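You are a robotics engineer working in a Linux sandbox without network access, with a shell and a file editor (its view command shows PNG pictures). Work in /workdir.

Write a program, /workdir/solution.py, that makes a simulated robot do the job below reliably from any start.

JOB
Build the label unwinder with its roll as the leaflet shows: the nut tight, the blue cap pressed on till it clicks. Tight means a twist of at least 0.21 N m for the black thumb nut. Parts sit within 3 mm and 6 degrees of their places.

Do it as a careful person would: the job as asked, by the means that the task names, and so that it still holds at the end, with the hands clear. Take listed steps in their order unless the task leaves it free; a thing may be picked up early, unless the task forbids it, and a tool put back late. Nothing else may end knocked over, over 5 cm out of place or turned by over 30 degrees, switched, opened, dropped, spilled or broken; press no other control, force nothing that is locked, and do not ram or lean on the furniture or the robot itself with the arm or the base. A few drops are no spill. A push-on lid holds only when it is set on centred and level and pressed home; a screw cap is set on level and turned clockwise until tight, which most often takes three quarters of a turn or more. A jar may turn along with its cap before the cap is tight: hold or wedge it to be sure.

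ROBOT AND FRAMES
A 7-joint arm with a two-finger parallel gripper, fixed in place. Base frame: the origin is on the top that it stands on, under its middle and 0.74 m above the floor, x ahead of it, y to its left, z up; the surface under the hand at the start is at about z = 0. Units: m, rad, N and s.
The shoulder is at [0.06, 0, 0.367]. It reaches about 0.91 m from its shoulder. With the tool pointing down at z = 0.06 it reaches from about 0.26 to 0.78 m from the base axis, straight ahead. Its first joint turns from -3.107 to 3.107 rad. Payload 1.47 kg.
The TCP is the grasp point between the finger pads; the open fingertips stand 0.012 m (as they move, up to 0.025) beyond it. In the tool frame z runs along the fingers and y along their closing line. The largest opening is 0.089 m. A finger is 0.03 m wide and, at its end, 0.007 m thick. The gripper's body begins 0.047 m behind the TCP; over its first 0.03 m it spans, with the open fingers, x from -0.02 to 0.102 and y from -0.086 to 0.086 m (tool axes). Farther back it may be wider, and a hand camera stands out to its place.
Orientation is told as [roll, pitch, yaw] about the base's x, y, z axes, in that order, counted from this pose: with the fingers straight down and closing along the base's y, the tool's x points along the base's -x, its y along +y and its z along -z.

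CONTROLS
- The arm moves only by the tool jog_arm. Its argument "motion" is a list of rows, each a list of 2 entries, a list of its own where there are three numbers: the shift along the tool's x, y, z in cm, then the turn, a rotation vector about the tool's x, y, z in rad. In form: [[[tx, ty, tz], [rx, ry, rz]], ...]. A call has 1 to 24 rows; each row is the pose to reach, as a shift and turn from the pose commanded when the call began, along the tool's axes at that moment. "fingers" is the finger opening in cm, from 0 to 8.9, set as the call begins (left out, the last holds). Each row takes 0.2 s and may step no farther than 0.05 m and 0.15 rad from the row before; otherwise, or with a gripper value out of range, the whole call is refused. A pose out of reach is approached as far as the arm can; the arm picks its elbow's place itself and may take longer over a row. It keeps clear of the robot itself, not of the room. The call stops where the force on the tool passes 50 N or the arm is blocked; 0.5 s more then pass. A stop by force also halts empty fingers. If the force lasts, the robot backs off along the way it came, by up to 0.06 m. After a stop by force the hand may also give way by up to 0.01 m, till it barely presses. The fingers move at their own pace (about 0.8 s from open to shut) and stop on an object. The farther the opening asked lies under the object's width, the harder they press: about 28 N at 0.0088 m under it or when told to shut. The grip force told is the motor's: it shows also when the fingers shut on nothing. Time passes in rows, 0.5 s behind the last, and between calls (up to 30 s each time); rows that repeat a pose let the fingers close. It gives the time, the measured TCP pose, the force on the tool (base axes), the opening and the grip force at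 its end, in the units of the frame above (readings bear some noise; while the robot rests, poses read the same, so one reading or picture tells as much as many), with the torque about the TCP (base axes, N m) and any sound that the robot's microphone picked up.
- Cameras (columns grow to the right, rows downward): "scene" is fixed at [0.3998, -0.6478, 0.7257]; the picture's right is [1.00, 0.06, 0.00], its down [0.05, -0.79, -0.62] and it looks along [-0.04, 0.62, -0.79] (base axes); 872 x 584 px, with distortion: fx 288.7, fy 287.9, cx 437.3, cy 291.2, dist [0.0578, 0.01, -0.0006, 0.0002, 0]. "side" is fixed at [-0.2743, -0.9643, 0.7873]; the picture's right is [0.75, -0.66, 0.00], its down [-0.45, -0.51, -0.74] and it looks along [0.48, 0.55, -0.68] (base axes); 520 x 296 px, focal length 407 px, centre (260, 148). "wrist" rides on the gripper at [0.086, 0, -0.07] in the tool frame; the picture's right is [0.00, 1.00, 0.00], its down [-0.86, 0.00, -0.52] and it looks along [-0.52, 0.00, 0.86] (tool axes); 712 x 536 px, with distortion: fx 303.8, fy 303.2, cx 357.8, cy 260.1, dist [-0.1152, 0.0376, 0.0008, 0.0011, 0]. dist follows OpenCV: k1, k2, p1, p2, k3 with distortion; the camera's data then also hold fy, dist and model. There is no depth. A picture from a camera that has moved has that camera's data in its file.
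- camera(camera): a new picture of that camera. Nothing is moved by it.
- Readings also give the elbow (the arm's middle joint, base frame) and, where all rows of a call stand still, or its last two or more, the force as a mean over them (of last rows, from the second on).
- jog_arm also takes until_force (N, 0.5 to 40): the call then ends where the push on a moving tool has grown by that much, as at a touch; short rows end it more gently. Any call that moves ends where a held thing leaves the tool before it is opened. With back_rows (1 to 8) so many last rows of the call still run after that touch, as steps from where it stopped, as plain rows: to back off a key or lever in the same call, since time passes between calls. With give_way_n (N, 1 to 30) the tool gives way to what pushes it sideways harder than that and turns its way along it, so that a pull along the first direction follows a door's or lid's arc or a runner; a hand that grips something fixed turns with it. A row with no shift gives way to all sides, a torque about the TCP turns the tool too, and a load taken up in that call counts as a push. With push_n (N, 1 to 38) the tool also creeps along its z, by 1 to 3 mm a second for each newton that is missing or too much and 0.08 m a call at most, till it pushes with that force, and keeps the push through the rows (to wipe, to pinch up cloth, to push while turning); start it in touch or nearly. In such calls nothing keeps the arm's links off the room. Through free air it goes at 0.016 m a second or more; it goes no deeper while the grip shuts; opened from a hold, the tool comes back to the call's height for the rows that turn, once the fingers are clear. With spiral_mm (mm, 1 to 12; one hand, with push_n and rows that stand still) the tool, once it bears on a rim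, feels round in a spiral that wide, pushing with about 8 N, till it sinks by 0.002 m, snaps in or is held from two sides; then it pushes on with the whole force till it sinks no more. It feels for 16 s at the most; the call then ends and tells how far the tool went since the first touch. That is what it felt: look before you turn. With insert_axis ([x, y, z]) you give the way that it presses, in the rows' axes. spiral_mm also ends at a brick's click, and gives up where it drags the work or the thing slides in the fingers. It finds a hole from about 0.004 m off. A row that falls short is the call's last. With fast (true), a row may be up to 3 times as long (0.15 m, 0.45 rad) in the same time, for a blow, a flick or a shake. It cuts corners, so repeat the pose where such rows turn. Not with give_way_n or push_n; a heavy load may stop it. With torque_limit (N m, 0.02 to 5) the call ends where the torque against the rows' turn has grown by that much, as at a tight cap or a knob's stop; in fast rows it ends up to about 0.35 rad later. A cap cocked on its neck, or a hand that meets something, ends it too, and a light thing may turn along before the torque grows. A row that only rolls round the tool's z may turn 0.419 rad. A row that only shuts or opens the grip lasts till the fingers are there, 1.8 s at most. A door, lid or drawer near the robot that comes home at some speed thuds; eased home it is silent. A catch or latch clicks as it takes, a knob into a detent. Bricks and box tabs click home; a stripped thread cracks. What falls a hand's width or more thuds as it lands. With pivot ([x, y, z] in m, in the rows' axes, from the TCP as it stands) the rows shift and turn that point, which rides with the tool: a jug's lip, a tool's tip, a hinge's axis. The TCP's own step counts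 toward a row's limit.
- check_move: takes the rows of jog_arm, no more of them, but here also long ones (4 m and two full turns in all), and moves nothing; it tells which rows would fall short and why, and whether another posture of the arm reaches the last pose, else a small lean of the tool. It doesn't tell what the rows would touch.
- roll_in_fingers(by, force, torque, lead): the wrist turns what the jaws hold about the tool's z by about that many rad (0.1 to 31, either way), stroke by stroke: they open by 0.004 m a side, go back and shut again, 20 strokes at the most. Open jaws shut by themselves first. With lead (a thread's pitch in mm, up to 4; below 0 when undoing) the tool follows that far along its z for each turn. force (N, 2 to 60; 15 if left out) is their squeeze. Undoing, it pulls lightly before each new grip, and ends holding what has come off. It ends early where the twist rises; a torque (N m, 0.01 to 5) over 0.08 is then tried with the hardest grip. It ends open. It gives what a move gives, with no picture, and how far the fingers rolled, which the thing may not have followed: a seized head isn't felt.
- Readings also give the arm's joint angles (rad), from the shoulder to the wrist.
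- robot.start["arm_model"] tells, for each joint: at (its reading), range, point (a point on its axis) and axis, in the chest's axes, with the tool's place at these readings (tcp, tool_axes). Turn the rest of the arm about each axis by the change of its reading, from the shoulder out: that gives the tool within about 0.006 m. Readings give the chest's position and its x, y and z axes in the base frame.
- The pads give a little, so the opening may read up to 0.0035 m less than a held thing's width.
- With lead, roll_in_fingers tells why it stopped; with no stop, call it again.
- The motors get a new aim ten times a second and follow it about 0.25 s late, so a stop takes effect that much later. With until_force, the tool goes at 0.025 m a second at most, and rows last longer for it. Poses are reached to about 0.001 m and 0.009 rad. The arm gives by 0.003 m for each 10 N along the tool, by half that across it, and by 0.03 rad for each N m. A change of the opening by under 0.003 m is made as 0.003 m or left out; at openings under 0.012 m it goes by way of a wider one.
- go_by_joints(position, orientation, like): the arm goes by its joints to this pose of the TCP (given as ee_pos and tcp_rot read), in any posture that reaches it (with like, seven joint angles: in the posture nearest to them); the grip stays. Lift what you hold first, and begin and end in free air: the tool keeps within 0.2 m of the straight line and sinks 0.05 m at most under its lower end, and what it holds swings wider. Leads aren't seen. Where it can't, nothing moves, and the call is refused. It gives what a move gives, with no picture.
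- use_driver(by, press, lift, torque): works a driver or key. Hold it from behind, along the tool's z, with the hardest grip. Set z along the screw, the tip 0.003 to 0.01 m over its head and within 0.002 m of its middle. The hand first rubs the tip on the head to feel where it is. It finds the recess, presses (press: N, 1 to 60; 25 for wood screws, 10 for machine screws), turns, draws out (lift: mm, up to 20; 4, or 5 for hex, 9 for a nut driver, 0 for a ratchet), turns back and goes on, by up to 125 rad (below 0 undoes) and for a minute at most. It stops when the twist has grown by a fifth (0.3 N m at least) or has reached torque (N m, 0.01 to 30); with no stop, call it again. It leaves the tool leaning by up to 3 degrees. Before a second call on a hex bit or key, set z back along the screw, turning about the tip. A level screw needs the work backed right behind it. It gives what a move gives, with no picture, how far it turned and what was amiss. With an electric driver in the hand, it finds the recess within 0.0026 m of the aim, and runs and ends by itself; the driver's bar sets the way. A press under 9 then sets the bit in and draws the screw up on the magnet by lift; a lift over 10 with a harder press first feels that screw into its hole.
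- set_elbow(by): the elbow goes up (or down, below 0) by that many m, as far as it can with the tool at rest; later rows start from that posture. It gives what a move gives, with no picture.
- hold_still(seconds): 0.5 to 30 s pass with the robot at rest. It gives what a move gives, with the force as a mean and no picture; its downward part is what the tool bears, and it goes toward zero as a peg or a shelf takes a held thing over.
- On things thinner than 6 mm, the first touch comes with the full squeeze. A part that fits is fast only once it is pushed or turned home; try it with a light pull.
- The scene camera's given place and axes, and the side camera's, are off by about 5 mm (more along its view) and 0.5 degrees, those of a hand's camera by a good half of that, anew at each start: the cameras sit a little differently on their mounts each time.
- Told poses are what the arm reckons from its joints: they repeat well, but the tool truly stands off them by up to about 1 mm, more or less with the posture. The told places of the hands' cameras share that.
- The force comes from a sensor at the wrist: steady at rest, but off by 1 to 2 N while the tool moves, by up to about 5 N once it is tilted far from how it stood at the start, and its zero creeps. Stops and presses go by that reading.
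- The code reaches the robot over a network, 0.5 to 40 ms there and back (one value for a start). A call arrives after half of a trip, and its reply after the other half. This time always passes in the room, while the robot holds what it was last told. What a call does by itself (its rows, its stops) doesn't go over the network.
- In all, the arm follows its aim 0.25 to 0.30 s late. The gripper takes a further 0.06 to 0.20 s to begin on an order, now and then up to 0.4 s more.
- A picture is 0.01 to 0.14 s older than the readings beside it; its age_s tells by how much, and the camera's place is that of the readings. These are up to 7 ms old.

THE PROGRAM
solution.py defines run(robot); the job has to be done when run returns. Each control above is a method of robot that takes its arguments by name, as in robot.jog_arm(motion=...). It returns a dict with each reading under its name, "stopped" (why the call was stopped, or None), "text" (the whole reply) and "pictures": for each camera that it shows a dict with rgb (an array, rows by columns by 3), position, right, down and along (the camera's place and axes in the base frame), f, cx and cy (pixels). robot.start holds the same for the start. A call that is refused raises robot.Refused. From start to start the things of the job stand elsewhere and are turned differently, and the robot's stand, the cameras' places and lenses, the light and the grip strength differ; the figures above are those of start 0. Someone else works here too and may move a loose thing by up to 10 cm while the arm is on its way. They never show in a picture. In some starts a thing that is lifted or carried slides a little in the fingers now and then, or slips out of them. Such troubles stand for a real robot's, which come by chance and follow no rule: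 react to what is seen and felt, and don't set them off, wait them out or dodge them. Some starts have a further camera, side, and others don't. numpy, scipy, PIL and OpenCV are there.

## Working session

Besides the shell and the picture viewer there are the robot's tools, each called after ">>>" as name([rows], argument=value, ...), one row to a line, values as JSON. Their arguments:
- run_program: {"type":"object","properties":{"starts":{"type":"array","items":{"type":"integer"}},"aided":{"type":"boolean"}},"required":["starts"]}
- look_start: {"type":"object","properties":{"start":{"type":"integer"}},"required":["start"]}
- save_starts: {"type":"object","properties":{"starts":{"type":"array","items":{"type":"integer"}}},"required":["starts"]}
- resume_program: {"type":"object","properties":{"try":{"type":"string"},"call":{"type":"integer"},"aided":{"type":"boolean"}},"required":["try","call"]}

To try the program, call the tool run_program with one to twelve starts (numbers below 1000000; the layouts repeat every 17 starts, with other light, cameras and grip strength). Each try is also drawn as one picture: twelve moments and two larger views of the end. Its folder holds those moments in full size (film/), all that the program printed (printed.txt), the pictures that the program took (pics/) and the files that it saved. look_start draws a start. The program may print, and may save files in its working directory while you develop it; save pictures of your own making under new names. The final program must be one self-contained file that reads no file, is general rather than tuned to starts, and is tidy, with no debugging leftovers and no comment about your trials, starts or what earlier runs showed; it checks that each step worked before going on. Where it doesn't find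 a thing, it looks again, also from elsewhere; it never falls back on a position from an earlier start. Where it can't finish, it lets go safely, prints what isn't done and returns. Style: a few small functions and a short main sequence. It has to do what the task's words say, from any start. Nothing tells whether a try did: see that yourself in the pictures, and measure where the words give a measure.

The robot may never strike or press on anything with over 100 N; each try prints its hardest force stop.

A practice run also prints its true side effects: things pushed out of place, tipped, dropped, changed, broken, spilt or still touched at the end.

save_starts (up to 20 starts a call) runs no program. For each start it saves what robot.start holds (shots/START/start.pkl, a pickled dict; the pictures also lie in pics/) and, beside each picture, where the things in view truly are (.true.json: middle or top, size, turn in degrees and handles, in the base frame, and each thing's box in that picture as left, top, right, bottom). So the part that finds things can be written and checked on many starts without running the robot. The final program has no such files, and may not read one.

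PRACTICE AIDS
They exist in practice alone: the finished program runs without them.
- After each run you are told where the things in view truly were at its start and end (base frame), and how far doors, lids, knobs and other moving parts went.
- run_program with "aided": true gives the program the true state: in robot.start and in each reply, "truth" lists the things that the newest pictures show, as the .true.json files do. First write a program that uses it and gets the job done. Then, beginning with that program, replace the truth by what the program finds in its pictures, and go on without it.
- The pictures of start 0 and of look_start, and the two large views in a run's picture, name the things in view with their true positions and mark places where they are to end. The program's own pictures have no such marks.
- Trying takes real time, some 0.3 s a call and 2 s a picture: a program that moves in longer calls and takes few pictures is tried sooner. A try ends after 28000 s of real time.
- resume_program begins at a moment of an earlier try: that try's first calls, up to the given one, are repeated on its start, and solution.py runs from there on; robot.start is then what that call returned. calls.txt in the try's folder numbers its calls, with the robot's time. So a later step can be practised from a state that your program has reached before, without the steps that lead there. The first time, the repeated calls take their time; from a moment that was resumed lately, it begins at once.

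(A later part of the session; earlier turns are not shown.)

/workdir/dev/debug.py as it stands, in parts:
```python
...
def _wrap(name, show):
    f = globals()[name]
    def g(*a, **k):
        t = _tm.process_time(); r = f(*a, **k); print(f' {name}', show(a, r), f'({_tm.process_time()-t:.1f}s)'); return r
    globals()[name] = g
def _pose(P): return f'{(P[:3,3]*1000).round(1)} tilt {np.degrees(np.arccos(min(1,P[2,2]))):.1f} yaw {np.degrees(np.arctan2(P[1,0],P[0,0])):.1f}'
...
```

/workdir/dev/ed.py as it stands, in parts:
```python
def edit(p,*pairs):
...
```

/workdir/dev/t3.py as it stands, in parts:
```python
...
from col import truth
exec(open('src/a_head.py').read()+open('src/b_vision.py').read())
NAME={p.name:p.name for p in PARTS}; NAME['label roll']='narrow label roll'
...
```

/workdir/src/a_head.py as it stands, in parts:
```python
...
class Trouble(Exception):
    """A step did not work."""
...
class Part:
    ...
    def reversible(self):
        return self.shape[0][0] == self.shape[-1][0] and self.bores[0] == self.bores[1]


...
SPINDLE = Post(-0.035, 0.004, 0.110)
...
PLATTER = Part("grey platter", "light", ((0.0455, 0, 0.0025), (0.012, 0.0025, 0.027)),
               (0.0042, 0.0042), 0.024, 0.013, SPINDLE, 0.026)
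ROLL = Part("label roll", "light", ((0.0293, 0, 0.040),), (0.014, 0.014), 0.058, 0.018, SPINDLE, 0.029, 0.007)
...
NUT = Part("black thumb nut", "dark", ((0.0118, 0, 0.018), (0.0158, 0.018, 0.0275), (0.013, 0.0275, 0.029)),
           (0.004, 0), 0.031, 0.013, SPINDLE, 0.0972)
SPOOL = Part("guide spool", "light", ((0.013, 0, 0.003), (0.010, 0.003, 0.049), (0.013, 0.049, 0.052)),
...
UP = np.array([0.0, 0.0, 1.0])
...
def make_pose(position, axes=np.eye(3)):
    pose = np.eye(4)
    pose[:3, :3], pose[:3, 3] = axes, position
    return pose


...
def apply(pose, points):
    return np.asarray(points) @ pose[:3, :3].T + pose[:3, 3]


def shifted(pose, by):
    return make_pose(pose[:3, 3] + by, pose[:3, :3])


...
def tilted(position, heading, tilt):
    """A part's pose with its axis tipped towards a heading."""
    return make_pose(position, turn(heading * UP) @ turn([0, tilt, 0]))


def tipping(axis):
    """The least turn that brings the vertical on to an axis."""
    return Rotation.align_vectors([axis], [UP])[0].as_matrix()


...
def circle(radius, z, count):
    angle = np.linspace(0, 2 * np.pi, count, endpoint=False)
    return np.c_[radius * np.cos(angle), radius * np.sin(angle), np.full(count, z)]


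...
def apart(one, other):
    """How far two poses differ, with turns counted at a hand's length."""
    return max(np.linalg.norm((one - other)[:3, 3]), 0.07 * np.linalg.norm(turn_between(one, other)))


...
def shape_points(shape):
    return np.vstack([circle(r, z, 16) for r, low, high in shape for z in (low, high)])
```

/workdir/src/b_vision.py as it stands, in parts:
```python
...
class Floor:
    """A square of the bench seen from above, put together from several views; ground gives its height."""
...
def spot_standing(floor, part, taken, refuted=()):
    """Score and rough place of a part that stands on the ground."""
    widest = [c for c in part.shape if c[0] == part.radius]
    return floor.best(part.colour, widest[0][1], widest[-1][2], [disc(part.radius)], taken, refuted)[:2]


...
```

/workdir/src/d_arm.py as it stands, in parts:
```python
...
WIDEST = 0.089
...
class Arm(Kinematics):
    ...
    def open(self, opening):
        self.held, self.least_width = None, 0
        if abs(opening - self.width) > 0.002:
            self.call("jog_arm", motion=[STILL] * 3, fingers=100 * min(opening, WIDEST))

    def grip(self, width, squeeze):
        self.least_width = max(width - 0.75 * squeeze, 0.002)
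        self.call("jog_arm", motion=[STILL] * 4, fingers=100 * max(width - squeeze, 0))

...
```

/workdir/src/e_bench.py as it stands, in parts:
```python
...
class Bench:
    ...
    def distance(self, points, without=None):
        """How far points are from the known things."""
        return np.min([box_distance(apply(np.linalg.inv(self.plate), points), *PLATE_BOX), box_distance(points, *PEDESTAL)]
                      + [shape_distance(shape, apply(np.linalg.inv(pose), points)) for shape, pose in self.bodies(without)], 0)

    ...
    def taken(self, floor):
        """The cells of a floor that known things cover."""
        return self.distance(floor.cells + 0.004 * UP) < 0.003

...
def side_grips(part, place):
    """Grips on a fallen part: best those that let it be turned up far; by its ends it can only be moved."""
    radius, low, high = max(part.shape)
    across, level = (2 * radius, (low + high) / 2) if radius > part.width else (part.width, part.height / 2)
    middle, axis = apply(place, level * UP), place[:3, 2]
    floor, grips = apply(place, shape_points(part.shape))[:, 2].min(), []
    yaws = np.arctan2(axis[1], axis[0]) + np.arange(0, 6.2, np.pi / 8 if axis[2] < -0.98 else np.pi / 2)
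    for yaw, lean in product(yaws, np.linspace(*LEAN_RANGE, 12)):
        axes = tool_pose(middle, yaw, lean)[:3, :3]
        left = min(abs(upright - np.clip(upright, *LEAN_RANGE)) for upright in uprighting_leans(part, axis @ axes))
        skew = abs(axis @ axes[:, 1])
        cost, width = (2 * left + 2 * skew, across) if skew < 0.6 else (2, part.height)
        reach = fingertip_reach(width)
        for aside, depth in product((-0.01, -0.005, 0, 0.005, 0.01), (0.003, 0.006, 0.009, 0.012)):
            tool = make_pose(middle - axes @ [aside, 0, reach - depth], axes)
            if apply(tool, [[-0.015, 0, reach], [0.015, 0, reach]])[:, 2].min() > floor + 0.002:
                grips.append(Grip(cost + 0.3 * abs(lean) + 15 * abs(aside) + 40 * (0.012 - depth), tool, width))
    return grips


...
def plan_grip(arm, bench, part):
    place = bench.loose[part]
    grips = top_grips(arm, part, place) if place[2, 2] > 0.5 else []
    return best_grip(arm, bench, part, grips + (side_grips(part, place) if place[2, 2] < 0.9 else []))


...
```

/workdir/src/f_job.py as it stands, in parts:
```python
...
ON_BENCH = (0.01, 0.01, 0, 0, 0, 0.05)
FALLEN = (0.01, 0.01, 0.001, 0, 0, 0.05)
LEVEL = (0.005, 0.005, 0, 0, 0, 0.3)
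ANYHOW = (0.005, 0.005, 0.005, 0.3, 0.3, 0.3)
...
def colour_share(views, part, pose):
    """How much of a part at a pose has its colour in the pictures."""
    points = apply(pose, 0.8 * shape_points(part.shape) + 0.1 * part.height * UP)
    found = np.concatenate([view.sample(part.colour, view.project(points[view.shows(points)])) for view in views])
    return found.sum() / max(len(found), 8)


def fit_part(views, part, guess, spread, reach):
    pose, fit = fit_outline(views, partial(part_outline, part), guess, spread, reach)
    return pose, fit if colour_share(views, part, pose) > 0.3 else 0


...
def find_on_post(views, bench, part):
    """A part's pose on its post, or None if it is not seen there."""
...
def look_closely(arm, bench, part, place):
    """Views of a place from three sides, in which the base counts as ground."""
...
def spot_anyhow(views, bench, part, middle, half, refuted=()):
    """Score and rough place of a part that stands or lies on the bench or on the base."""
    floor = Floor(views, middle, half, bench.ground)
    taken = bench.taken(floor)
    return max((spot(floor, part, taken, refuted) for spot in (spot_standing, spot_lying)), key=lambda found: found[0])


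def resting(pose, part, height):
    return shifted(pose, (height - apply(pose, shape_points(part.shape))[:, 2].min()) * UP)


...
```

```bash
cd /workdir && cat src/f_job.py
```

```text
# ---------------------------------------------------------------- looking

ON_BENCH = (0.01, 0.01, 0, 0, 0, 0.05)
FALLEN = (0.01, 0.01, 0.001, 0, 0, 0.05)
LEVEL = (0.005, 0.005, 0, 0, 0, 0.3)
ANYHOW = (0.005, 0.005, 0.005, 0.3, 0.3, 0.3)


def look_around(arm, middle, twists, aside=0.0):
    views = []
    for twist in twists if arm.twist_of(arm.pose) > 0 else twists[::-1]:
        position = middle + aside * arm.twisted(middle, twist)[:3, 1]
        arm.travel(arm.twisted(arm.within_reach(position), twist))
        views.append(arm.look())
    return views


def look_towards(arm, middle, place):
    """Views from three poses round a middle, each facing a place."""
    twists, views = (2, 0, -2), []
    for twist in twists if arm.twist_of(arm.pose) > 0 else twists[::-1]:
        position = arm.within_reach(middle + 0.06 * arm.twisted(middle, twist)[:3, 0])
        facing = tool_pose(position, np.arctan2(place[1] - position[1], place[0] - position[0]))
        arm.travel(arm.twisted(position, np.clip(arm.twist_of(facing), -2.6, 2.6)))
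        views.append(arm.look())
    return views


def find_plate(arm):
    """The plate's rough place, from the fixed camera or else with the hand's too."""
    views = [View(arm.robot.start["pictures"]["scene"])]
    score, plate = spot_plate(Floor(views, arm.column, 0.95))
    if score < 0.6:
        views = look_around(arm, np.r_[arm.pose[:2, 3], 0.32], (2.4, 0.8, -0.8, -2.4))
        views.append(View(arm.robot.camera(camera="scene")["pictures"]["scene"]))
        score, plate = spot_plate(Floor(views, arm.column, 0.95))
    if score < 0.45:
        raise Trouble("the unwinder base is nowhere to be seen")
    return plate


def survey(arm, bench, parts=()):
    """Looks all round from above the plate; measures it and the camera's seat, finds parts and maps the rest."""
    for _ in range(3):
        middle = bench.plate[:2, 3]
        views = look_around(arm, np.r_[middle, 0.3], (2.4, 0.8, -0.8, -2.4), 0.08)
        views += look_around(arm, np.r_[middle, TRAVEL_HEIGHT], (1.8, 0, -1.8))
        _, plate = spot_plate(Floor(views[2:], middle, 0.26))
        plate, fit = fit_outline(views, plate_outline, plate, ON_BENCH, 10, calibrate=True)
        posts = partial(base_outline, bench.stacks(with_posts=True))
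        bench.plate = max((plate, plate @ tilted([0, 0, 0], np.pi, 0)),
                          key=lambda pose: fit_outline(views, posts, pose, (0.0005, 0.0005, 0, 0, 0, 0), 2)[1])
        if fit > 0.6:
            floor = Floor(views, bench.plate[:2, 3], 0.62)
            bench.loose = {part: pose for part, pose in bench.loose.items() if part not in parts}
            for part in sorted(parts, key=lambda p: -p.radius):
                find_standing(floor, bench, part)
            return bench.map_room(views)
        arm.mount[:] = 0
    raise Trouble("the unwinder base cannot be measured")


def find_standing(floor, bench, part):
    """Notes a part at the likeliest place where its outline fits, if there is one."""
    taken, refuted = bench.taken(floor), []
    for _ in range(5):
        _, place = spot_standing(floor, part, taken, refuted)
        pose, fit = fit_part(floor.views, part, make_pose(place), ON_BENCH, 4)
        if fit > 0.52:
            bench.loose[part] = pose
            return
        refuted.append(place)


def measure_plate(view, bench, hidden=None):
    """Follows small shifts of the base; tells whether it is still about where it was."""
    plate, fit = fit_outline([view], partial(base_outline, bench.stacks()), bench.plate, (0.002, 0.002, 0, 0, 0, 0.005), 5, hidden)
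    if fit > 0.5:
        bench.plate = plate
    return fit > 0.5


def colour_share(views, part, pose):
    """How much of a part at a pose has its colour in the pictures."""
    points = apply(pose, 0.8 * shape_points(part.shape) + 0.1 * part.height * UP)
    found = np.concatenate([view.sample(part.colour, view.project(points[view.shows(points)])) for view in views])
    return found.sum() / max(len(found), 8)


def fit_part(views, part, guess, spread, reach):
    pose, fit = fit_outline(views, partial(part_outline, part), guess, spread, reach)
    return pose, fit if colour_share(views, part, pose) > 0.3 else 0


def measure_part(view, bench, part):
    """Measures a loose part anew; one that stands on the bench may have been moved a little."""
    guesses = [bench.loose.pop(part)]
    if np.allclose(guesses[0][2], [0, 0, 1, 0]):
        floor = Floor([view], guesses[0][:2, 3], 0.16)
        guesses.append(make_pose(spot_standing(floor, part, bench.taken(floor))[1]))
    spread = ON_BENCH if guesses[0][2, 2] > 0.99 else FALLEN
    place, fit = max((fit_part([view], part, guess, spread, reach) for guess in guesses for reach in (8, 3)),
                     key=lambda found: found[1])
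    if fit < 0.5:
        raise Trouble("it is not where it was seen")
    bench.loose[part] = place


def measure_in_hand(arm, view, part):
    """Follows the held part where it has slid or swung in the fingers."""
    pad, best, held = apply(view.tool, (fingertip_reach(arm.width) - 0.008) * UP), 0.4, view.tool @ arm.held
    for swing, slide in product((0, 0.2, -0.2, 0.45, -0.45), (0, -0.004, -0.008, -0.012, 0.005, 0.01)):
        spin = turn(swing * view.tool[:3, 1])
        guess = make_pose(pad - spin @ pad + slide * UP, spin) @ held
        pose, fit = fit_outline([view], partial(part_outline, part), guess, (0.0007, 0.0004, 0.002, 0, 0.01 + abs(swing), 0),
                                4, axes=view.tool[:3, :3])
        if fit > best + 0.1 + 0.1 * bool(swing):
            best, arm.held = fit, np.linalg.inv(view.tool) @ pose
        if best > 0.8:
            break


def find_on_post(views, bench, part):
    """A part's pose on its post, or None if it is not seen there."""
    fits = []
    for z in np.arange(part.seat, part.post.top + 0.004, 0.005):
        pose, fit = fit_part(views, part, bench.on_post(part.post, z), (0.0007, 0.0007, 0.002, 0, 0, 0), 3)
        fits.append((fit, pose[2, 3]))
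        if fit > 0.75:
            break
    fit, z = max(fits)
    return bench.on_post(part.post, z) if fit > 0.5 else None


# ---------------------------------------------------------------- searching for a lost part

def look_closely(arm, bench, part, place):
    """Views of a place from three sides, in which the base counts as ground."""
    views = look_towards(arm, np.r_[bench.in_the_open(place), TRAVEL_HEIGHT], place)
    for view in views:
        plate = view.hull_mask(bench.hulls()[:1], grow=1)
        if plate.any():
            view.masks[part.colour] &= ~plate | (np.abs(np.log((view.image + 4) / (np.median(view.image[plate], 0) + 4))).max(2) > 0.3)
        view.masks["ground"] |= view.hull_mask(bench.hulls(), grow=3) & ~view.masks[part.colour]
    return views


def spot_anyhow(views, bench, part, middle, half, refuted=()):
    """Score and rough place of a part that stands or lies on the bench or on the base."""
    floor = Floor(views, middle, half, bench.ground)
    taken = bench.taken(floor)
    return max((spot(floor, part, taken, refuted) for spot in (spot_standing, spot_lying)), key=lambda found: found[0])


def resting(pose, part, height):
    return shifted(pose, (height - apply(pose, shape_points(part.shape))[:, 2].min()) * UP)


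def measure_anyhow(views, bench, part, near):
    """The pose of a part that lies in any way near a place, or None."""
    _, place = spot_anyhow(views, bench, part, near, 0.04 + part.radius)
    guesses = [resting(tilted(place, heading, tilt) @ make_pose(-part.height / 2 * UP), part, place[2])
               for tilt in np.pi / 6 * np.arange(4 if part.reversible else 7)
               for heading in np.linspace(0, 2 * np.pi, 1 + int(15 * np.sin(tilt)), endpoint=False)]
    guesses.sort(key=lambda guess: -colour_share(views, part, guess))
    level = [fit_part(views, part, guess, LEVEL, 6) for guess in guesses if abs(guess[2, 2] - round(guess[2, 2])) < 0.01]
    aslant = [fit_part(views, part, guess, ANYHOW, 8) for guess in guesses[:16]]
    pose, fit = max(level + [(pose, fit - 0.1) for pose, fit in aslant], key=lambda found: found[1])
    if part.reversible and pose[2, 2] < 0:
        pose = pose @ tilted(part.height * UP, 0, np.pi)
    if pose[2, 2] > 0.99:
        pose = make_pose(pose[:3, 3])
    points = apply(pose, shape_points(part.shape))
    gap = np.minimum(points[:, 2], bench.distance(points)).min()
    return shifted(pose, -gap * UP) if fit > 0.5 and abs(gap) < 0.006 else None


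def search(arm, bench, part):
    """A lost part's pose: it is looked for near the hand, on its post, and then all over the bench."""
    arm.open(WIDEST)
    here, refuted = arm.pose[:3, 3], []
    tour = bench.plate[:3, 3] + np.vstack([np.zeros(3), circle(0.3, 0, 5)])
    for middle in [here, *sorted(tour, key=lambda place: np.linalg.norm(place - here))]:
        views = look_closely(arm, bench, part, middle)
        pose = find_on_post(views, bench, part) if np.linalg.norm((middle - bench.plate[:3, 3])[:2]) < 0.2 else None
        for _ in range(3):
            score, place = spot_anyhow(views, bench, part, middle, 0.3, refuted)
            if pose is not None or score < 0.3:
                break
            near = np.linalg.norm((place - middle)[:2]) < 0.08
            pose = measure_anyhow(views if near else look_closely(arm, bench, part, place), bench, part, place)
            refuted.append(place)
        if pose is not None:
            return pose
    raise Trouble("it is nowhere to be seen")


# ---------------------------------------------------------------- handling

def pick(arm, bench, part):
    """Closes the fingers on a loose part, following it if it is moved meanwhile."""
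    for _ in range(4):
        place, grip = bench.loose[part], plan_grip(arm, bench, part)
        arm.travel(raised(grip.tool, TRAVEL_HEIGHT))
        arm.open(grip.width + GAP)
        for gap in (0.04, 0):
            measure_part(arm.look(), bench, part)
            tool = bench.loose[part] @ np.linalg.inv(place) @ grip.tool
            if np.linalg.norm((tool - grip.tool)[:3, 3]) > 0.008:
                break
            approach(arm, bench, tool, gap)
        else:
            return close_on(arm, part, bench.loose.pop(part), grip.width)
    raise Trouble("it does not stay where it is")


def approach(arm, bench, tool, gap):
    """Comes down to a gap over a grip; a grip where the hand meets something is avoided from then on."""
    try:
        arm.lower(raised(tool, min(tool[2, 3] + gap, TRAVEL_HEIGHT)))
    except Trouble:
        bench.blocked.append(tool)
        raise


def close_on(arm, part, place, width):
    arm.grip(width if place[2, 2] > 0.8 else min(width, *(2 * r for r, _, _ in part.shape)), part.squeeze)
    arm.held = np.linalg.inv(arm.pose) @ place
    arm.held[1, 3] -= apply(arm.held, part.height / 2 * UP)[1]


def lift(arm):
    """Lifts the held part gently; tells whether it came free."""
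    return arm.glide(shifted(arm.aim, 0.012 * UP), step=0.006, until_force=7)


def let_go(arm):
    arm.open(arm.width + GAP)
    arm.rise()


def set_down(arm, bench, part):
    """Puts the held part on an empty place; tells its pose if it is sure to stand there."""
    arm.rise()
    measure_in_hand(arm, arm.look(), part)
    tool = plan_set_down(arm, bench, part)
    arm.travel(raised(tool, tool[2, 3] + 0.025))
    arm.glide(shifted(tool, -0.001 * UP), step=0.002, until_force=4)
    place, gently = arm.pose @ arm.held, abs(lean_of(tool)) < 0.7
    let_go(arm)
    return make_pose([*place[:2, 3], 0]) if gently and place[2, 2] > 0.99 else None


def fetch(arm, bench, part):
    """Takes a part so that it stands in line with the fingers; stands it up or moves it nearer first if need be."""
    for _ in range(5):
        pick(arm, bench, part)
        lift(arm)
        if arm.held[2, 2] < -0.995:
            return
        place = set_down(arm, bench, part)
        bench.loose[part] = search(arm, bench, part) if place is None else place
    raise Trouble("it cannot be taken upright")


def over_post(arm, bench, part, heading, gap):
    """The tool's pose that holds the part upright at a gap over its post, the hand turned to a heading."""
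    axis = turn(heading * UP) @ TOOL_DOWN @ arm.held[:3, 2]
    axes = tipping(axis).T @ turn(heading * UP) @ TOOL_DOWN
    return make_pose(bench.on_post(part.post, part.post.top + gap)[:3, 3] - axes @ arm.held[:3, 3], axes)


def aim_at_post(arm, bench, part):
    """Holds the part upright just over its post, after a fresh look at both."""
    for _ in range(3):
        grips = [Grip(0.4 * (pose[:3, 0] @ bench.plate[:3, 0]) ** 2, over_post(arm, bench, part, yaw_of(pose), 0), arm.width)
                 for pose in around(arm, bench.on_post(part.post)[:3, 3])]
        arm.travel(shifted(best_grip(arm, bench, part, grips).tool, 0.022 * UP))
        view = arm.look()
        measure_in_hand(arm, view, part)
        if arm.held[2, 2] > -0.99:
            raise Trouble("it has swung in the fingers")
        if measure_plate(view, bench, [apply(view.tool @ arm.held, shape_points(part.shape))]):
            return arm.move(over_post(arm, bench, part, yaw_of(arm.aim), 0.012))
        survey(arm, bench)
    raise Trouble("the unwinder base is not where it was seen")


def slide_down(arm, part, foot, slack):
    """Lowers the held part along its post to a height, feeling for the way where it catches."""
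    def height():
        return (arm.pose @ arm.held)[2, 3]

    def press(down_to, step, force):
        return height() < down_to + 0.001 or arm.glide(shifted(arm.aim, (down_to - height()) * UP), step, until_force=force)

    entered = max(foot, part.post.top - 0.006)
    if press(entered, 0.0015, 6):
        press(foot, 0.003, 6)
    for spiral in (True, True, False):
        if height() > foot + slack:
            press(foot, 0.0025, 9)
        if height() > foot + slack and spiral:
            arm.call("jog_arm", motion=[STILL] * 3, push_n=5, spiral_mm=2 if height() < entered else 4)
    if height() > foot + slack:
        raise Trouble("it does not go on to its post")


def tighten_nut(arm):
    """Screws the nut down, then measures the twist that it bears."""
    arm.held, arm.least_width = None, 0
    for _ in range(4):
        if "torque asked for" in arm.call("roll_in_fingers", by=12, force=15, torque=0.27, lead=1.25)["text"]:
            break
    rest = arm.state["torque"][2]
    arm.grip(NUT.width, NUT.squeeze)
    twists = [0.0]
    while max(twists) < 1.4 * TIGHT and len(twists) < 17:
        twists.append(arm.call("jog_arm", arm.aim @ tilted([0, 0, 0], 0.025, 0), motion=[[[0, 0, 0], [0, 0, 0.025]]])["torque"][2] - rest)
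    print(f"The nut bears a twist of {max(twists):.2f} N m.")
    if max(twists) < 1.1 * TIGHT:
        raise Trouble("it is not tight")


def press_cap(arm):
    """Sets the cap on its post and presses till the click is heard; failing that, tries it with a light pull."""
    arm.glide(shifted(arm.aim, (CAP.seat + 0.005 - (arm.pose @ arm.held)[2, 3]) * UP), 0.0015, until_force=6)
    start = arm.pose
    for force in (25, 35):
        if "snap" in arm.call("jog_arm", motion=[STILL] * 3, push_n=force, spiral_mm=4)["text"]:
            return print("The cap has clicked.")
        if not arm.is_at(start, 0.016):
            raise Trouble("it has missed its post")
    if lift(arm):
        raise Trouble("it did not click")


def push_home(arm, part):
    if part is CAP:
        press_cap(arm)
    elif part is NUT:
        slide_down(arm, part, part.post.top - 0.0055, 0.003)
        tighten_nut(arm)
    else:
        palm_on_post = part.post.top - 0.042 - arm.held[2, 3]
        slide_down(arm, part, max(part.seat - 0.001, palm_on_post), 0.007)


def is_seated(bench, part):
    return bench.is_threaded(part) and bench.loose[part][2, 3] < part.seat + 0.003


def put_on(arm, bench, part):
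    """One try at bringing a part from wherever it is to its seat."""
    if part not in bench.loose:
        bench.loose[part] = search(arm, bench, part)
    if part not in (NUT, CAP) and is_seated(bench, part):
        return
    if bench.is_threaded(part):
        pick(arm, bench, part)
    else:
        fetch(arm, bench, part)
        aim_at_post(arm, bench, part)
    push_home(arm, part)
    let_go(arm)
    pose = find_on_post([arm.look()], bench, part)
    bench.loose[part] = search(arm, bench, part) if pose is None else pose
    if not is_seated(bench, part):
        raise Trouble("it is not on its seat")


def free_hand(arm, bench, part):
    """Sets down what the hand holds, unless that is fast on its post, and draws back."""
    with suppress(Trouble):
        if arm.held is not None and lift(arm):
            set_down(arm, bench, part)
    with suppress(Trouble):
        if arm.held is not None:
            arm.glide(shifted(arm.aim, -arm.height * UP), step=0.003, until_force=4)
    with suppress(Trouble):
        let_go(arm)


def mount(arm, bench, part):
    for _ in range(TRIES):
        try:
            put_on(arm, bench, part)
            bench.mounted[part] = bench.loose.pop(part)[2, 3]
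            return
        except Trouble as why:
            print(f"Trouble with the {part.name}: {why}.")
            bench.loose.pop(part, None)
            free_hand(arm, bench, part)
    raise Trouble(f"the {part.name} could not be put on")


def drag_base(arm, bench):
    """Pulls the base into easy reach by one of its bare posts, with the fingers closing along the pull."""
    post = min((SPINDLE, SHORT_POST), key=lambda p: abs(arm.polar(bench.on_post(p)[:3, 3])[0] - 0.47))
    handle = Part("post", "", post_shape(post), (0, 0), 2 * post.radius, max(0.026, post.top - 0.063), post, 0)
    shift = plan_drag(arm, bench)
    grips = [grip._replace(cost=grip.cost + 4 - 4 * (grip.tool[:3, 1] @ shift / np.linalg.norm(shift)) ** 2)
             for grip in top_grips(arm, handle, bench.on_post(post))]
    tool = best_grip(arm, bench, handle, grips).tool
    arm.travel(raised(tool, TRAVEL_HEIGHT))
    arm.open(handle.width + GAP)
    if measure_plate(arm.look(), bench):
        arm.lower(tool)
        arm.grip(handle.width, handle.squeeze)
        arm.glide(shifted(arm.aim, shift), step=0.008)
        bench.plate = shifted(bench.plate, shift)
        let_go(arm)
    survey(arm, bench, PARTS)


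def run(robot):
    arm, bench = Arm(robot), Bench()
    try:
        bench.plate = find_plate(arm)
        survey(arm, bench, PARTS)
        if strain(arm, bench.plate) > 0:
            drag_base(arm, bench)
        for part in PARTS:
            mount(arm, bench, part)
        print("The unwinder is built.")
    except Trouble as why:
        print(f"Stopped: {why}. Not done:", ", ".join(part.name for part in PARTS if part not in bench.mounted))
    with suppress(Trouble):
        arm.open(0.05)
        arm.move(shifted(arm.aim, (CLEAR_HEIGHT - arm.height) * UP))
```

```bash
cd /workdir && cat dev/ed.py && cp -r src src_v4 && cat dev/debug.py && cat dev/drop.py && cat dev/anyhow.py
```

```text
def edit(p,*pairs):
    s=open(p).read()
    for a,b in pairs:
        if isinstance(a,tuple):
            i=s.index(a[0]); j=len(s) if a[1] is None else s.index(a[1],i); s=s[:i]+b+s[j:]
        else:
            assert s.count(a)==1,(p,a,s.count(a)); s=s.replace(a,b)
    open(p,'w').write(s)


# ======== development only
import pickle as _pk, time as _tm
np.set_printoptions(precision=4, suppress=True, linewidth=220)
class _Logged:
    def __init__(s, robot):
        s._r = robot; s.start = robot.start; s.Refused = robot.Refused; s.n = 0; s.pic = 0; s.last = robot.start
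    def __getattr__(s, name):
        f = getattr(s._r, name)
        def g(**k):
            s.n += 1
            a = {x: (len(v) if x == 'motion' else v) for x, v in k.items() if x not in ('like', 'orientation', 'position')}
            try: r = f(**k)
            except s.Refused as e:
                print(f'  #{s.n} {name} {a} {k.get("position")} {k.get("orientation")} REFUSED {e}'); raise
            if name == 'camera':
                s.pic += 1
                st = {x: v for x, v in s.last.items() if x not in ('pictures', 'truth')}
                _pk.dump({'state': st, 'cam': {x: v for x, v in r['pictures'][k['camera']].items() if x != 'rgb'}, 'name': k['camera'], 'truth': r.get('truth')}, open(f'st{s.pic:03d}.pkl', 'wb'))
                print(f'  #{s.n} pic {s.pic} {k["camera"]}')
                if r.get('truth'): _TRUTH.update({t['name']: t for t in r['truth']})
            elif name == 'check_move': print(f'  #{s.n} check {r["text"][:150]}')
            else:
                s.last = r
                std = ('clock','ee_pos','tcp_rot','wrist_force','torque','width','grip_force','joint angles','elbow','joints allow','chest','stopped in','mean force','stops so far')
                extra = [x[:260] for x in r['text'].split('\n') if not x.startswith(std)]
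                print(f'  #{s.n} {name[:5]} {a} t={r["clock"]} p={r["ee_pos"]} r={r["tcp_rot"]} F={r["wrist_force"]} Tz={r["torque"][2]} w={r["width"]} g={r["grip_force"]} q={np.round(r["joint angles"],1)[[2,6]]}', (r['stopped'] or '')[:90], extra or '')
            return r
        return g
_TRUTH = {}
def _wrap(name, show):
    f = globals()[name]
    def g(*a, **k):
        t = _tm.process_time(); r = f(*a, **k); print(f' {name}', show(a, r), f'({_tm.process_time()-t:.1f}s)'); return r
    globals()[name] = g
def _pose(P): return f'{(P[:3,3]*1000).round(1)} tilt {np.degrees(np.arccos(min(1,P[2,2]))):.1f} yaw {np.degrees(np.arctan2(P[1,0],P[0,0])):.1f}'
def _nm(o): return getattr(o.args[0], 'name', 'base') if hasattr(o, 'args') else 'plate'
_wrap('fit_outline', lambda a, r: f'{_nm(a[1])} {_pose(r[0])} d={((r[0]-a[2])[:3,3]*1000).round(1)} q={r[1]:.2f}')
_wrap('spot_standing', lambda a, r: f'{a[1].name} {r[0]:.2f} {r[1].round(3)}')
_wrap('spot_lying', lambda a, r: f'{a[1].name} {r[0]:.2f} {r[1].round(3)}')
_wrap('spot_plate', lambda a, r: f'{r[0]:.2f} {_pose(r[1])}')
_wrap('measure_anyhow', lambda a, r: f'{a[2].name} {None if r is None else _pose(r)} truth {[(t["centre"], t["tilt"], t["yaw"]) for n, t in _TRUTH.items() if a[2].name.split()[-1] in n]} mid {None if r is None else apply(r, a[2].height/2*UP).round(4)}')
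_wrap('find_on_post', lambda a, r: f'{a[2].name} {None if r is None else round(1000*(r[2,3]-a[2].seat),1)}')
_wrap('colour_share', lambda a, r: f'{r:.2f}') if 0 else None
_ls = look_closely
def look_closely(arm, bench, part, middle):
    r = _ls(arm, bench, part, middle); n = arm.robot.pic
    _pk.dump({'plate': bench.plate, 'loose': {p.name: v for p, v in bench.loose.items()}, 'mounted': {p.name: v for p, v in bench.mounted.items()}, 'part': part.name, 'middle': middle, 'pics': [n-2, n-1, n], 'mount': arm.mount, 'truth': dict(_TRUTH)}, open(f'look{n:03d}.pkl', 'wb'))
    return r
_run = run
def run(robot):
    import sys, io, traceback
    real = sys.stdout; log = open('log.txt', 'w', buffering=1)
    class T:
        def write(s, x):
            log.write(x); s.b = getattr(s, 'b', '') + x
            while '\n' in s.b:
                l, s.b = s.b.split('\n', 1)
                if not l.startswith(' '): real.write(l[:200] + '\n')
        def flush(s): pass
    sys.stdout = T()
    try: _run(_Logged(robot))
    except Exception: print(traceback.format_exc()); raise
    finally: sys.stdout = real
_survey = survey
def survey(arm, bench, *a):
    try: return _survey(arm, bench, *a)
    finally: np.save('mount.npy', arm.mount); np.save('seat.npy', arm.seat); print(' mount', arm.mount[:3]*1000, np.degrees(arm.mount[3:]))

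# ---- deliberate drops
_aim = aim_at_post; _dropped = set(); _rng = [None]
def aim_at_post(arm, bench, part):
    if _rng[0] is None: _rng[0] = np.random.default_rng(int(abs(bench.plate[0, 3]) * 1e6) + SEED)
    rng = _rng[0]
    if part in _dropped or part not in DROP: return _aim(arm, bench, part)
    _dropped.add(part)
    for _ in range(200):
        share = rng.choice([0.3, 0.5, 0.6, 0.7, 0.8, 0.9])
        xy = (1 - share) * arm.pose[:2, 3] + share * bench.on_post(part.post)[:2, 3]
        lean = 0 if part in (PLATTER, FLANGE) else rng.uniform(-1.1, -0.5)
        goal = arm.twisted(arm.within_reach(np.r_[xy, 0.19]), rng.choice([-1, 1]) * rng.uniform(0, 1.8), lean)
        if arm.solve(goal) is not None and arm.solve(shifted(goal, -0.12 * UP)) is not None and arm.polar(goal[:3, 3] - 0.2 * goal[:3, 2])[0] > 0.25: break
    arm.travel(goal)
    best = goal
    for z in np.arange(0.19, LOW - 0.001, -0.02):
        g = shifted(goal, (z - 0.19) * UP); pts = np.vstack([apply(g, hand_points(0.089)), apply(g, hand_points(arm.width)), apply(g @ arm.held, shape_points(part.shape))])
        if min(bench.distance(pts).min(), bench.room_distance(pts).min(), pts[:, 2].min()) < 0.01 or arm.solve(g) is None: break
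        best = g
    arm.glide(best)
    arm.open(0.089); arm.call('hold_still', seconds=1)
    print(f'DROP {part.name} lean {lean:.2f} at {arm.state["ee_pos"]}')
    raise Trouble('dropped')
exec(open('dev/base.py').read())
np.set_printoptions(precision=3,suppress=True)
def cases(pat,names=None):
    for d in sorted(glob.glob('runs/'+pat)):
        for f in sorted(glob.glob(d+'/look*.pkl')):
            L=pickle.load(open(f,'rb')); N={p.name:p for p in PARTS}; part=N[L['part']]
            if names and part.name.split()[-1] not in names: continue
            run=os.path.basename(d); tr=[t for k in L['pics'] for t in (pickle.load(open(f'{d}/st{k:03d}.pkl','rb'))['truth'] or []) if part.name.split()[-1] in t['name']]
            if len(tr)<2 or np.linalg.norm(np.array(tr[0]['centre'])-tr[-1]['centre'])>0.002: continue
            t=tr[-1]; c=np.array(t['centre'])
            if np.linalg.norm((c-L['middle'])[:2])>0.08: continue
            b=Bench(); b.plate=L['plate']; b.loose={N[n]:v for n,v in L['loose'].items()}; b.mounted={N[n]:v for n,v in L['mounted'].items()}
            vs=[rview(run,i) for i in L['pics']]
            for view in vs:
                plate = view.hull_mask(b.hulls()[:1], grow=1)
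                if plate.any(): view.masks[part.colour] &= ~plate | (np.abs(np.log((view.image + 4) / (np.median(view.image[plate], 0) + 4))).max(2) > 0.3)
                view.masks["ground"] |= view.hull_mask(b.hulls(), grow=3) & ~view.masks[part.colour]
            yield run,L['pics'][0],vs,b,part,t
if __name__=='__main__':
    for run,k,vs,b,part,t in cases(sys.argv[1],sys.argv[2:]):
        t0=time.time(); P=measure_anyhow(vs,b,part,np.array(t['centre']))
        print(run,k,part.name.split()[-1],'true tilt',t['tilt'],'got',None if P is None else (round(np.degrees(np.arccos(np.clip(P[2,2],-1,1)))),'head',round(np.degrees(np.arctan2(P[1,2],P[0,2]))),((apply(P,part.height/2*UP)-t['centre'])*1000).round(1)),round(time.time()-t0,1))
```

```bash
cd /workdir && python3 - <<'E'
exec(open('dev/ed.py').read())
edit('src/a_head.py',
 ('(0.0042, 0.0042), 0.024, 0.013, SPINDLE, 0.026)','(0.0042, 0.0042), 0.024, 0.0055, SPINDLE, 0.026)'),
 ('(0.004, 0), 0.031, 0.013, SPINDLE, 0.0972)','(0.004, 0), 0.031, 0.008, SPINDLE, 0.0972)'),
 ('''        return self.shape[0][0] == self.shape[-1][0] and self.bores[0] == self.bores[1]
''','''        return self.shape[0][0] == self.shape[-1][0] and self.bores[0] == self.bores[1]
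'''),
 ('''def tipping(axis):''','''def end_for_end(pose, part):
    return pose @ tilted(part.height * UP, 0, np.pi)


def tipping(axis):'''))
edit('src/e_bench.py',
 ('''    across, level = (2 * radius, (low + high) / 2) if radius > part.width else (part.width, part.height / 2)
''','''    by_rim = part.width < radius < WIDEST / 2 - 0.003
    across, level = (2 * radius, (low + high) / 2) if by_rim else (part.width, part.height / 2)
'''),
 ('if place[2, 2] > 0.5 else []','if place[2, 2] > 0.2 else []'))
edit('src/f_job.py',
 (('def measure_part(','def measure_in_hand'),'''def best_fit(views, part, guesses, spread, *reaches):
    return max((fit_part(views, part, guess, spread, reach) for guess in guesses for reach in reaches),
               key=lambda found: found[1])


def measure_part(view, bench, part):
    """Measures a loose part anew; one that stands may have been moved, one that lies may point the other way."""
    guesses = [bench.loose.pop(part)]
    upright = guesses[0][2, 2]
    if np.allclose(guesses[0][2], [0, 0, 1, 0]):
        floor = Floor([view], guesses[0][:2, 3], 0.16)
        guesses.append(make_pose(spot_standing(floor, part, bench.taken(floor))[1]))
    place, fit = best_fit([view], part, guesses, ON_BENCH if upright > 0.99 else FALLEN, 8, 3)
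    if abs(upright) < 0.1 and not part.reversible:
        other, other_fit = best_fit([view], part, [end_for_end(place, part)], FALLEN, 8, 3)
        if other_fit > fit + 0.04:
            place, fit = other, other_fit
    if fit < 0.5:
        raise Trouble("it is not where it was seen")
    bench.loose[part] = place


'''),
 (('def measure_anyhow(','# ---------------------------------------------------------------- handling'),'''def measure_anyhow(views, bench, part, near):
    """The pose of a part that lies in any way near a place, and how well it fits there."""
    _, place = spot_anyhow(views, bench, part, near, 0.04 + part.radius)
    guesses = [resting(tilted(place, heading, tilt) @ make_pose(-part.height / 2 * UP), part, place[2])
               for tilt in np.pi / 6 * np.arange(4 if part.reversible else 7)
               for heading in np.linspace(0, 2 * np.pi, 1 + int(15 * np.sin(tilt)), endpoint=False)]
    guesses.sort(key=lambda guess: -colour_share(views, part, guess))
    level = best_fit(views, part, [guess for guess in guesses if abs(guess[2, 2] - round(guess[2, 2])) < 0.01], LEVEL, 6)
    aslant = best_fit(views, part, guesses[:16], ANYHOW, 8)
    pose, fit = aslant if aslant[1] > level[1] + 0.1 else level
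    if part.reversible and pose[2, 2] < 0:
        pose = end_for_end(pose, part)
    if pose[2, 2] > 0.99:
        pose = make_pose(pose[:3, 3])
    points = apply(pose, shape_points(part.shape))
    gap = np.minimum(points[:, 2], bench.distance(points)).min()
    return shifted(pose, -gap * UP), fit if abs(gap) < 0.006 else 0


def search(arm, bench, part):
    """A lost part's pose: it is looked for near the hand, on its post, and then all over the bench."""
    arm.open(WIDEST)
    here, refuted, doubtful = arm.pose[:3, 3], [], []
    tour = bench.plate[:3, 3] + np.vstack([np.zeros(3), circle(0.3, 0, 5)])
    for middle in [here, *sorted(tour, key=lambda place: np.linalg.norm(place - here))]:
        views = look_closely(arm, bench, part, middle)
        pose = find_on_post(views, bench, part) if np.linalg.norm((middle - bench.plate[:3, 3])[:2]) < 0.2 else None
        if pose is not None:
            return pose
        for _ in range(3):
            score, place = spot_anyhow(views, bench, part, middle, 0.3, refuted)
            if score < 0.3:
                break
            near = np.linalg.norm((place - middle)[:2]) < 0.08
            pose, fit = measure_anyhow(views if near else look_closely(arm, bench, part, place), bench, part, place)
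            if fit > 0.7:
                return pose
            doubtful.append((pose, fit))
            refuted.append(place)
    pose, fit = max(doubtful, key=lambda found: found[1], default=(None, 0))
    if fit < 0.55:
        raise Trouble("it is nowhere to be seen")
    return pose


'''),
 ('if np.linalg.norm((tool - grip.tool)[:3, 3]) > 0.008:','if apart(tool, grip.tool) > 0.008:'))
edit('dev/debug.py',
 ("""_wrap('measure_anyhow', lambda a, r: f'{a[2].name} {None if r is None else _pose(r)} truth""","""_wrap('measure_anyhow', lambda a, r: f'{a[2].name} {_pose(r[0])} Q={r[1]:.2f} truth"""),
 ("""mid {None if r is None else apply(r, a[2].height/2*UP).round(4)}')""","""mid {apply(r[0], a[2].height/2*UP).round(4)}')"""))
edit('dev/anyhow.py',("P=measure_anyhow(vs,b,part,np.array(t['centre']))","P,Q=measure_anyhow(vs,b,part,np.array(t['centre']))"),
 ("'true tilt',t['tilt'],","'true tilt',t['tilt'],'Q',round(Q,2),"))
E
./mk; cat dev/base.py | head -30; (python3 dev/anyhow.py '023_*' 2>&1 | tail -70)
```

```text
1450 solution.py
import sys,os,time,re; sys.path.insert(0,'dev')
from v import *
exec(''.join(open(f).read() for f in sorted(glob.glob('src/[a-z]_*.py'))))
NAME={p.name.split()[-1]:p for p in PARTS}
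def toolof(st): return make_pose(st['ee_pos'],Rotation.from_euler('xyz',st['tcp_rot']).as_matrix()@TOOL_DOWN)
def mkview(f,mount):
    p=load(f); st=p['state']; v=View(p,mount,toolof(st) if st else None,st['width'] if st else None); v.rgb=p['rgb']; return v
def rdir(run): return sorted(glob.glob(f'runs/{run}*'))[0]
def rview(run,k,mount=None):
    d=rdir(run); s=pickle.load(open(f'{d}/st{k:03d}.pkl','rb'))
    fs=[f for f in sorted(glob.glob(f'{d}/pics/*.png'),key=lambda f:int(os.path.basename(f).split('_')[0])) if not os.path.basename(f).startswith('000')]
    p=dict(s['cam']); p['rgb']=np.array(Image.open(fs[k-1]).convert('RGB'))
    if mount is None: mount=np.load(f'{d}/mount.npy') if os.path.exists(f'{d}/mount.npy') else np.zeros(6)
    v=View(p,toolof(s['state']),s['state']['width'],np.load(f'{d}/seat.npy') if os.path.exists(f'{d}/seat.npy') else np.linalg.inv(toolof(s['state']))@camera_pose(p),mount) if s['name']=='wrist' else View(p); v.rgb=p['rgb']; v.truth=s.get('truth'); return v
def draw(v,outline,pose,h=60,s=4,hidden=None):
    pts,px,n,g=find_edges(v,outline,pose,2,hidden); m=v.project(apply(pose,pts))
    c=v.project(pose[:3,3]+pose[:3,2]*0.012).astype(int)
    im=np.array(Image.fromarray(v.rgb).crop((c[0]-h,c[1]-h,c[0]+h,c[1]+h)).resize((2*h*s,2*h*s),Image.BICUBIC).point(lambda v:255*(v/255)**0.7))
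    for a,b,gg,nn in zip(m,px,g,n):
        q=((a-c+h+0.5)*s).astype(int); ok=gg>=EDGE and abs((a-b)@nn)<1
        cv2.circle(im,(int(q[0]),int(q[1])),1,(0,255,0) if ok else (255,0,255),-1)
    return Image.fromarray(im)
def maskim(v):
    im=np.zeros(v.image.shape,np.uint8)
    for k,col in (('wood',(120,90,50)),('light',(230,230,230)),('dark',(70,70,90)),('green',(0,200,0)),('red',(255,0,0)),('orange',(255,140,0)),('blue',(0,0,255))): im[v.masks[k]]=col
    im[~v.masks['seen']]=(0.5*v.image[~v.masks['seen']]+[60,0,60]).astype(np.uint8); return Image.fromarray(im)
def resurvey(run,n=7):
    mount=np.zeros(6); vs=[rview(run,k,mount) for k in range(1,n+1)]; b=Bench()
    _,pl=spot_plate(Floor(vs[2:],vs[-1].tool[:2,3],0.26)); pl,fit=fit_outline(vs,plate_outline,pl,PLATE_ON_BENCH,10,calibrate=True)
    b.plate=max((pl,pl@make_pose([0,0,0],turn(np.pi*UP))),key=lambda pose:sum(post_contrast(v,pose) for v in vs))
023_start12 14 platter true tilt 60 Q 0.58 got (119, 'head', -86, array([  1.3, -20.5,  -8. ])) 2.6
023_start12 26 platter true tilt 60 Q 0.63 got (120, 'head', -85, array([  1.3, -20.7,  -8.7])) 2.6
023_start12 48 flange true tilt 0 Q 0.99 got (0, 'head', 0, array([ 0.4, -0.7,  0. ])) 2.9
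023_start12 61 nut true tilt 77 Q 0.24 got (90, 'head', 8, array([60.9, 35. ,  1.8])) 2.3
023_start12 65 nut true tilt 77 Q 0.43 got (90, 'head', -29, array([  5.5, -10.2,   1.8])) 2.3
023_start12 78 nut true tilt 180 Q 0.99 got (180, 'head', 3, array([ 0.4,  0.1, -0.5])) 2.2
023_start12 87 nut true tilt 77 Q 0.88 got (79, 'head', -166, array([ 0.7, -0.6,  0.8])) 2.3
023_start12 96 nut true tilt 77 Q 0.93 got (78, 'head', -154, array([ 0.9, -0.2,  0.8])) 2.3
023_start12 105 nut true tilt 0 Q 1.0 got (0, 'head', 0, array([ 0.6, -0.4, -0.5])) 2.3
023_start15 14 platter true tilt 71 Q 0.39 got (90, 'head', -86, array([-16.4,   3.8,  -0.5])) 2.5
023_start15 23 platter true tilt 71 Q 0.38 got (90, 'head', 25, array([-15.2,   4. ,   2.7])) 2.5
023_start15 41 platter true tilt 71 Q 0.39 got (90, 'head', 66, array([-13.3,   6.4,  -0.5])) 2.5
023_start15 50 platter true tilt 71 Q 0.38 got (90, 'head', 116, array([-18.6,   5.2,  -0.5])) 2.5
023_start15 56 platter true tilt 71 Q 0.41 got (90, 'head', 22, array([-15.6,   5.5,   0.7])) 2.4
023_start15 62 platter true tilt 71 Q 0.37 got (90, 'head', -86, array([-17.9,   4.2,  -0.5])) 2.3
023_start15 65 platter true tilt 71 Q 0.34 got (90, 'head', -141, array([-27.5,   7. ,  -0.5])) 2.2
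023_start15 80 platter true tilt 71 Q 0.37 got (90, 'head', -138, array([-24.2,   7.5,  -0.5])) 2.2
023_start15 83 platter true tilt 71 Q 0.37 got (90, 'head', -48, array([-17.8,   6.7,  -0.5])) 2.2
023_start15 101 platter true tilt 71 Q 0.38 got (90, 'head', 67, array([-19. ,   3.5,  -0.5])) 2.1
023_start15 122 platter true tilt 71 Q 0.36 got (90, 'head', -136, array([-15.3,   6.6,  -0.5])) 2.1
023_start15 125 platter true tilt 71 Q 0.4 got (90, 'head', -46, array([-21.2,   8.1,  -0.5])) 2.1
023_start15 128 platter true tilt 71 Q 0.86 got (71, 'head', 48, array([-0.7,  0.1,  1.4])) 2.2
023_start15 131 platter true tilt 71 Q 0.4 got (90, 'head', 23, array([-16.6,   6.5,   0.6])) 2.1
023_start15 164 platter true tilt 71 Q 0.4 got (90, 'head', -180, array([-12.8,   6.3,  -0.5])) 2.1
023_start15 170 platter true tilt 71 Q 0.38 got (90, 'head', -136, array([-26.6,   2.8,  -0.5])) 2.2
023_start15 173 platter true tilt 71 Q 0.38 got (90, 'head', 159, array([-19.1,   4.9,   0.9])) 2.0
023_start15 185 platter true tilt 71 Q 0.38 got (90, 'head', 26, array([-14.7,   6.4,   0.8])) 2.1
023_start15 191 platter true tilt 71 Q 0.37 got (90, 'head', -137, array([-24. ,   7.1,  -0.5])) 2.1
023_start15 197 platter true tilt 71 Q 0.4 got (90, 'head', -3, array([-8.1, -6.3,  3.8])) 2.1
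023_start15 212 platter true tilt 71 Q 0.37 got (90, 'head', -21, array([-19.7,   4.9,  -0.5])) 1.9
023_start15 227 platter true tilt 71 Q 0.41 got (90, 'head', -23, array([-16.5,   7.5,  -0.5])) 2.0
023_start15 230 platter true tilt 71 Q 0.76 got (70, 'head', 49, array([-0.7, -0.3,  1.4])) 2.0
023_start15 233 platter true tilt 71 Q 0.39 got (90, 'head', -23, array([-22.2,   7.6,  -0.5])) 1.9
023_start15 239 platter true tilt 71 Q 0.36 got (90, 'head', -137, array([-30.1,   5. ,  -0.5])) 1.8
023_start15 263 platter true tilt 71 Q 0.38 got (90, 'head', 133, array([-19.7,   5. ,   0.8])) 1.8
023_start15 266 platter true tilt 71 Q 0.38 got (90, 'head', 134, array([-19.1,   4.5,   1.7])) 1.7
023_start15 269 platter true tilt 71 Q 0.36 got (90, 'head', -23, array([-14.7,   7.8,  -0.5])) 1.6
023_start15 272 platter true tilt 71 Q 0.38 got (90, 'head', 23, array([-15.7,   3.6,   2.4])) 1.5
023_start2 14 platter true tilt 10 Q 0.91 got (11, 'head', 35, array([-0.8, -0.2, -0.2])) 1.6
023_start2 30 flange true tilt 180 Q 1.0 got (180, 'head', 5, array([-1.1,  0.2,  0. ])) 1.8
023_start2 39 flange true tilt 180 Q 0.9 got (180, 'head', 1, array([-0.8, -1.8,  0. ])) 1.8
023_start2 48 flange true tilt 0 Q 0.95 got (0, 'head', 0, array([-1.6, -1.1,  0. ])) 1.7
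023_start2 61 nut true tilt 77 Q 0.93 got (78, 'head', 44, array([-2.1, -0.3,  0.7])) 1.4
023_start2 70 nut true tilt 77 Q 0.92 got (78, 'head', -82, array([-1. , -1.1,  0.7])) 1.4
023_start2 79 nut true tilt 0 Q 0.99 got (0, 'head', 0, array([-1. , -1.2, -0.5])) 1.4
023_start2 88 spool true tilt 0 Q 0.65 got (0, 'head', 0, array([-2.3, -0.6, -0. ])) 1.6
023_start2 97 cap true tilt 0 Q 0.75 got (0, 'head', 0, array([-1.4, -0.9, -0.6])) 1.1
023_start6 14 platter true tilt 0 Q 0.93 got (0, 'head', 0, array([-0.2,  0.5, -0.5])) 1.6
023_start6 27 flange true tilt 14 Q 0.97 got (14, 'head', -12, array([-0.2,  0.8,  0.5])) 1.9
023_start6 40 nut true tilt 77 Q 0.89 got (77, 'head', 63, array([ 0.3, -0.2,  0.8])) 1.6
023_start6 49 nut true tilt 77 Q 0.98 got (78, 'head', -157, array([0.2, 0.4, 0.5])) 1.5
023_start6 58 nut true tilt 0 Q 0.96 got (0, 'head', 0, array([-0.2, -0.1, -0.5])) 1.5
023_start6 70 spool true tilt 90 Q 0.93 got (90, 'head', 166, array([-0.1,  0.2,  0. ])) 1.5
023_start6 91 cap true tilt 87 Q 0.77 got (90, 'head', -172, array([0.6, 0.3, 0. ])) 1.1
023_start6 101 cap true tilt 180 Q 0.96 got (180, 'head', 1, array([ 0.1, -0.1, -0.6])) 1.1
023_start6 110 cap true tilt 180 Q 0.98 got (180, 'head', 1, array([-0.5,  0.6, -0.6])) 1.0
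023_start6 119 cap true tilt 88 Q 0.85 got (83, 'head', -173, array([0.2, 0.2, 1. ])) 1.0
023_start6 128 cap true tilt 180 Q 0.98 got (180, 'head', 1, array([-0.2, -0.1, -0.6])) 1.0
023_start6 137 cap true tilt 87 Q 0.74 got (90, 'head', 156, array([0.4, 0. , 0. ])) 1.0
023_start6 146 cap true tilt 180 Q 0.98 got (180, 'head', 1, array([-0.3,  0.1, -0.6])) 1.0
023_start6 149 cap true tilt 180 Q 0.94 got (180, 'head', 1, array([-0.6, -0.3, -0.6])) 1.0
023_start6 158 cap true tilt 0 Q 0.96 got (0, 'head', 0, array([ 0. ,  0.3, -0.6])) 1.0
023_start8 14 platter true tilt 66 Q 0.87 got (65, 'head', 85, array([-0.6,  1.1, -0.1])) 1.6
```

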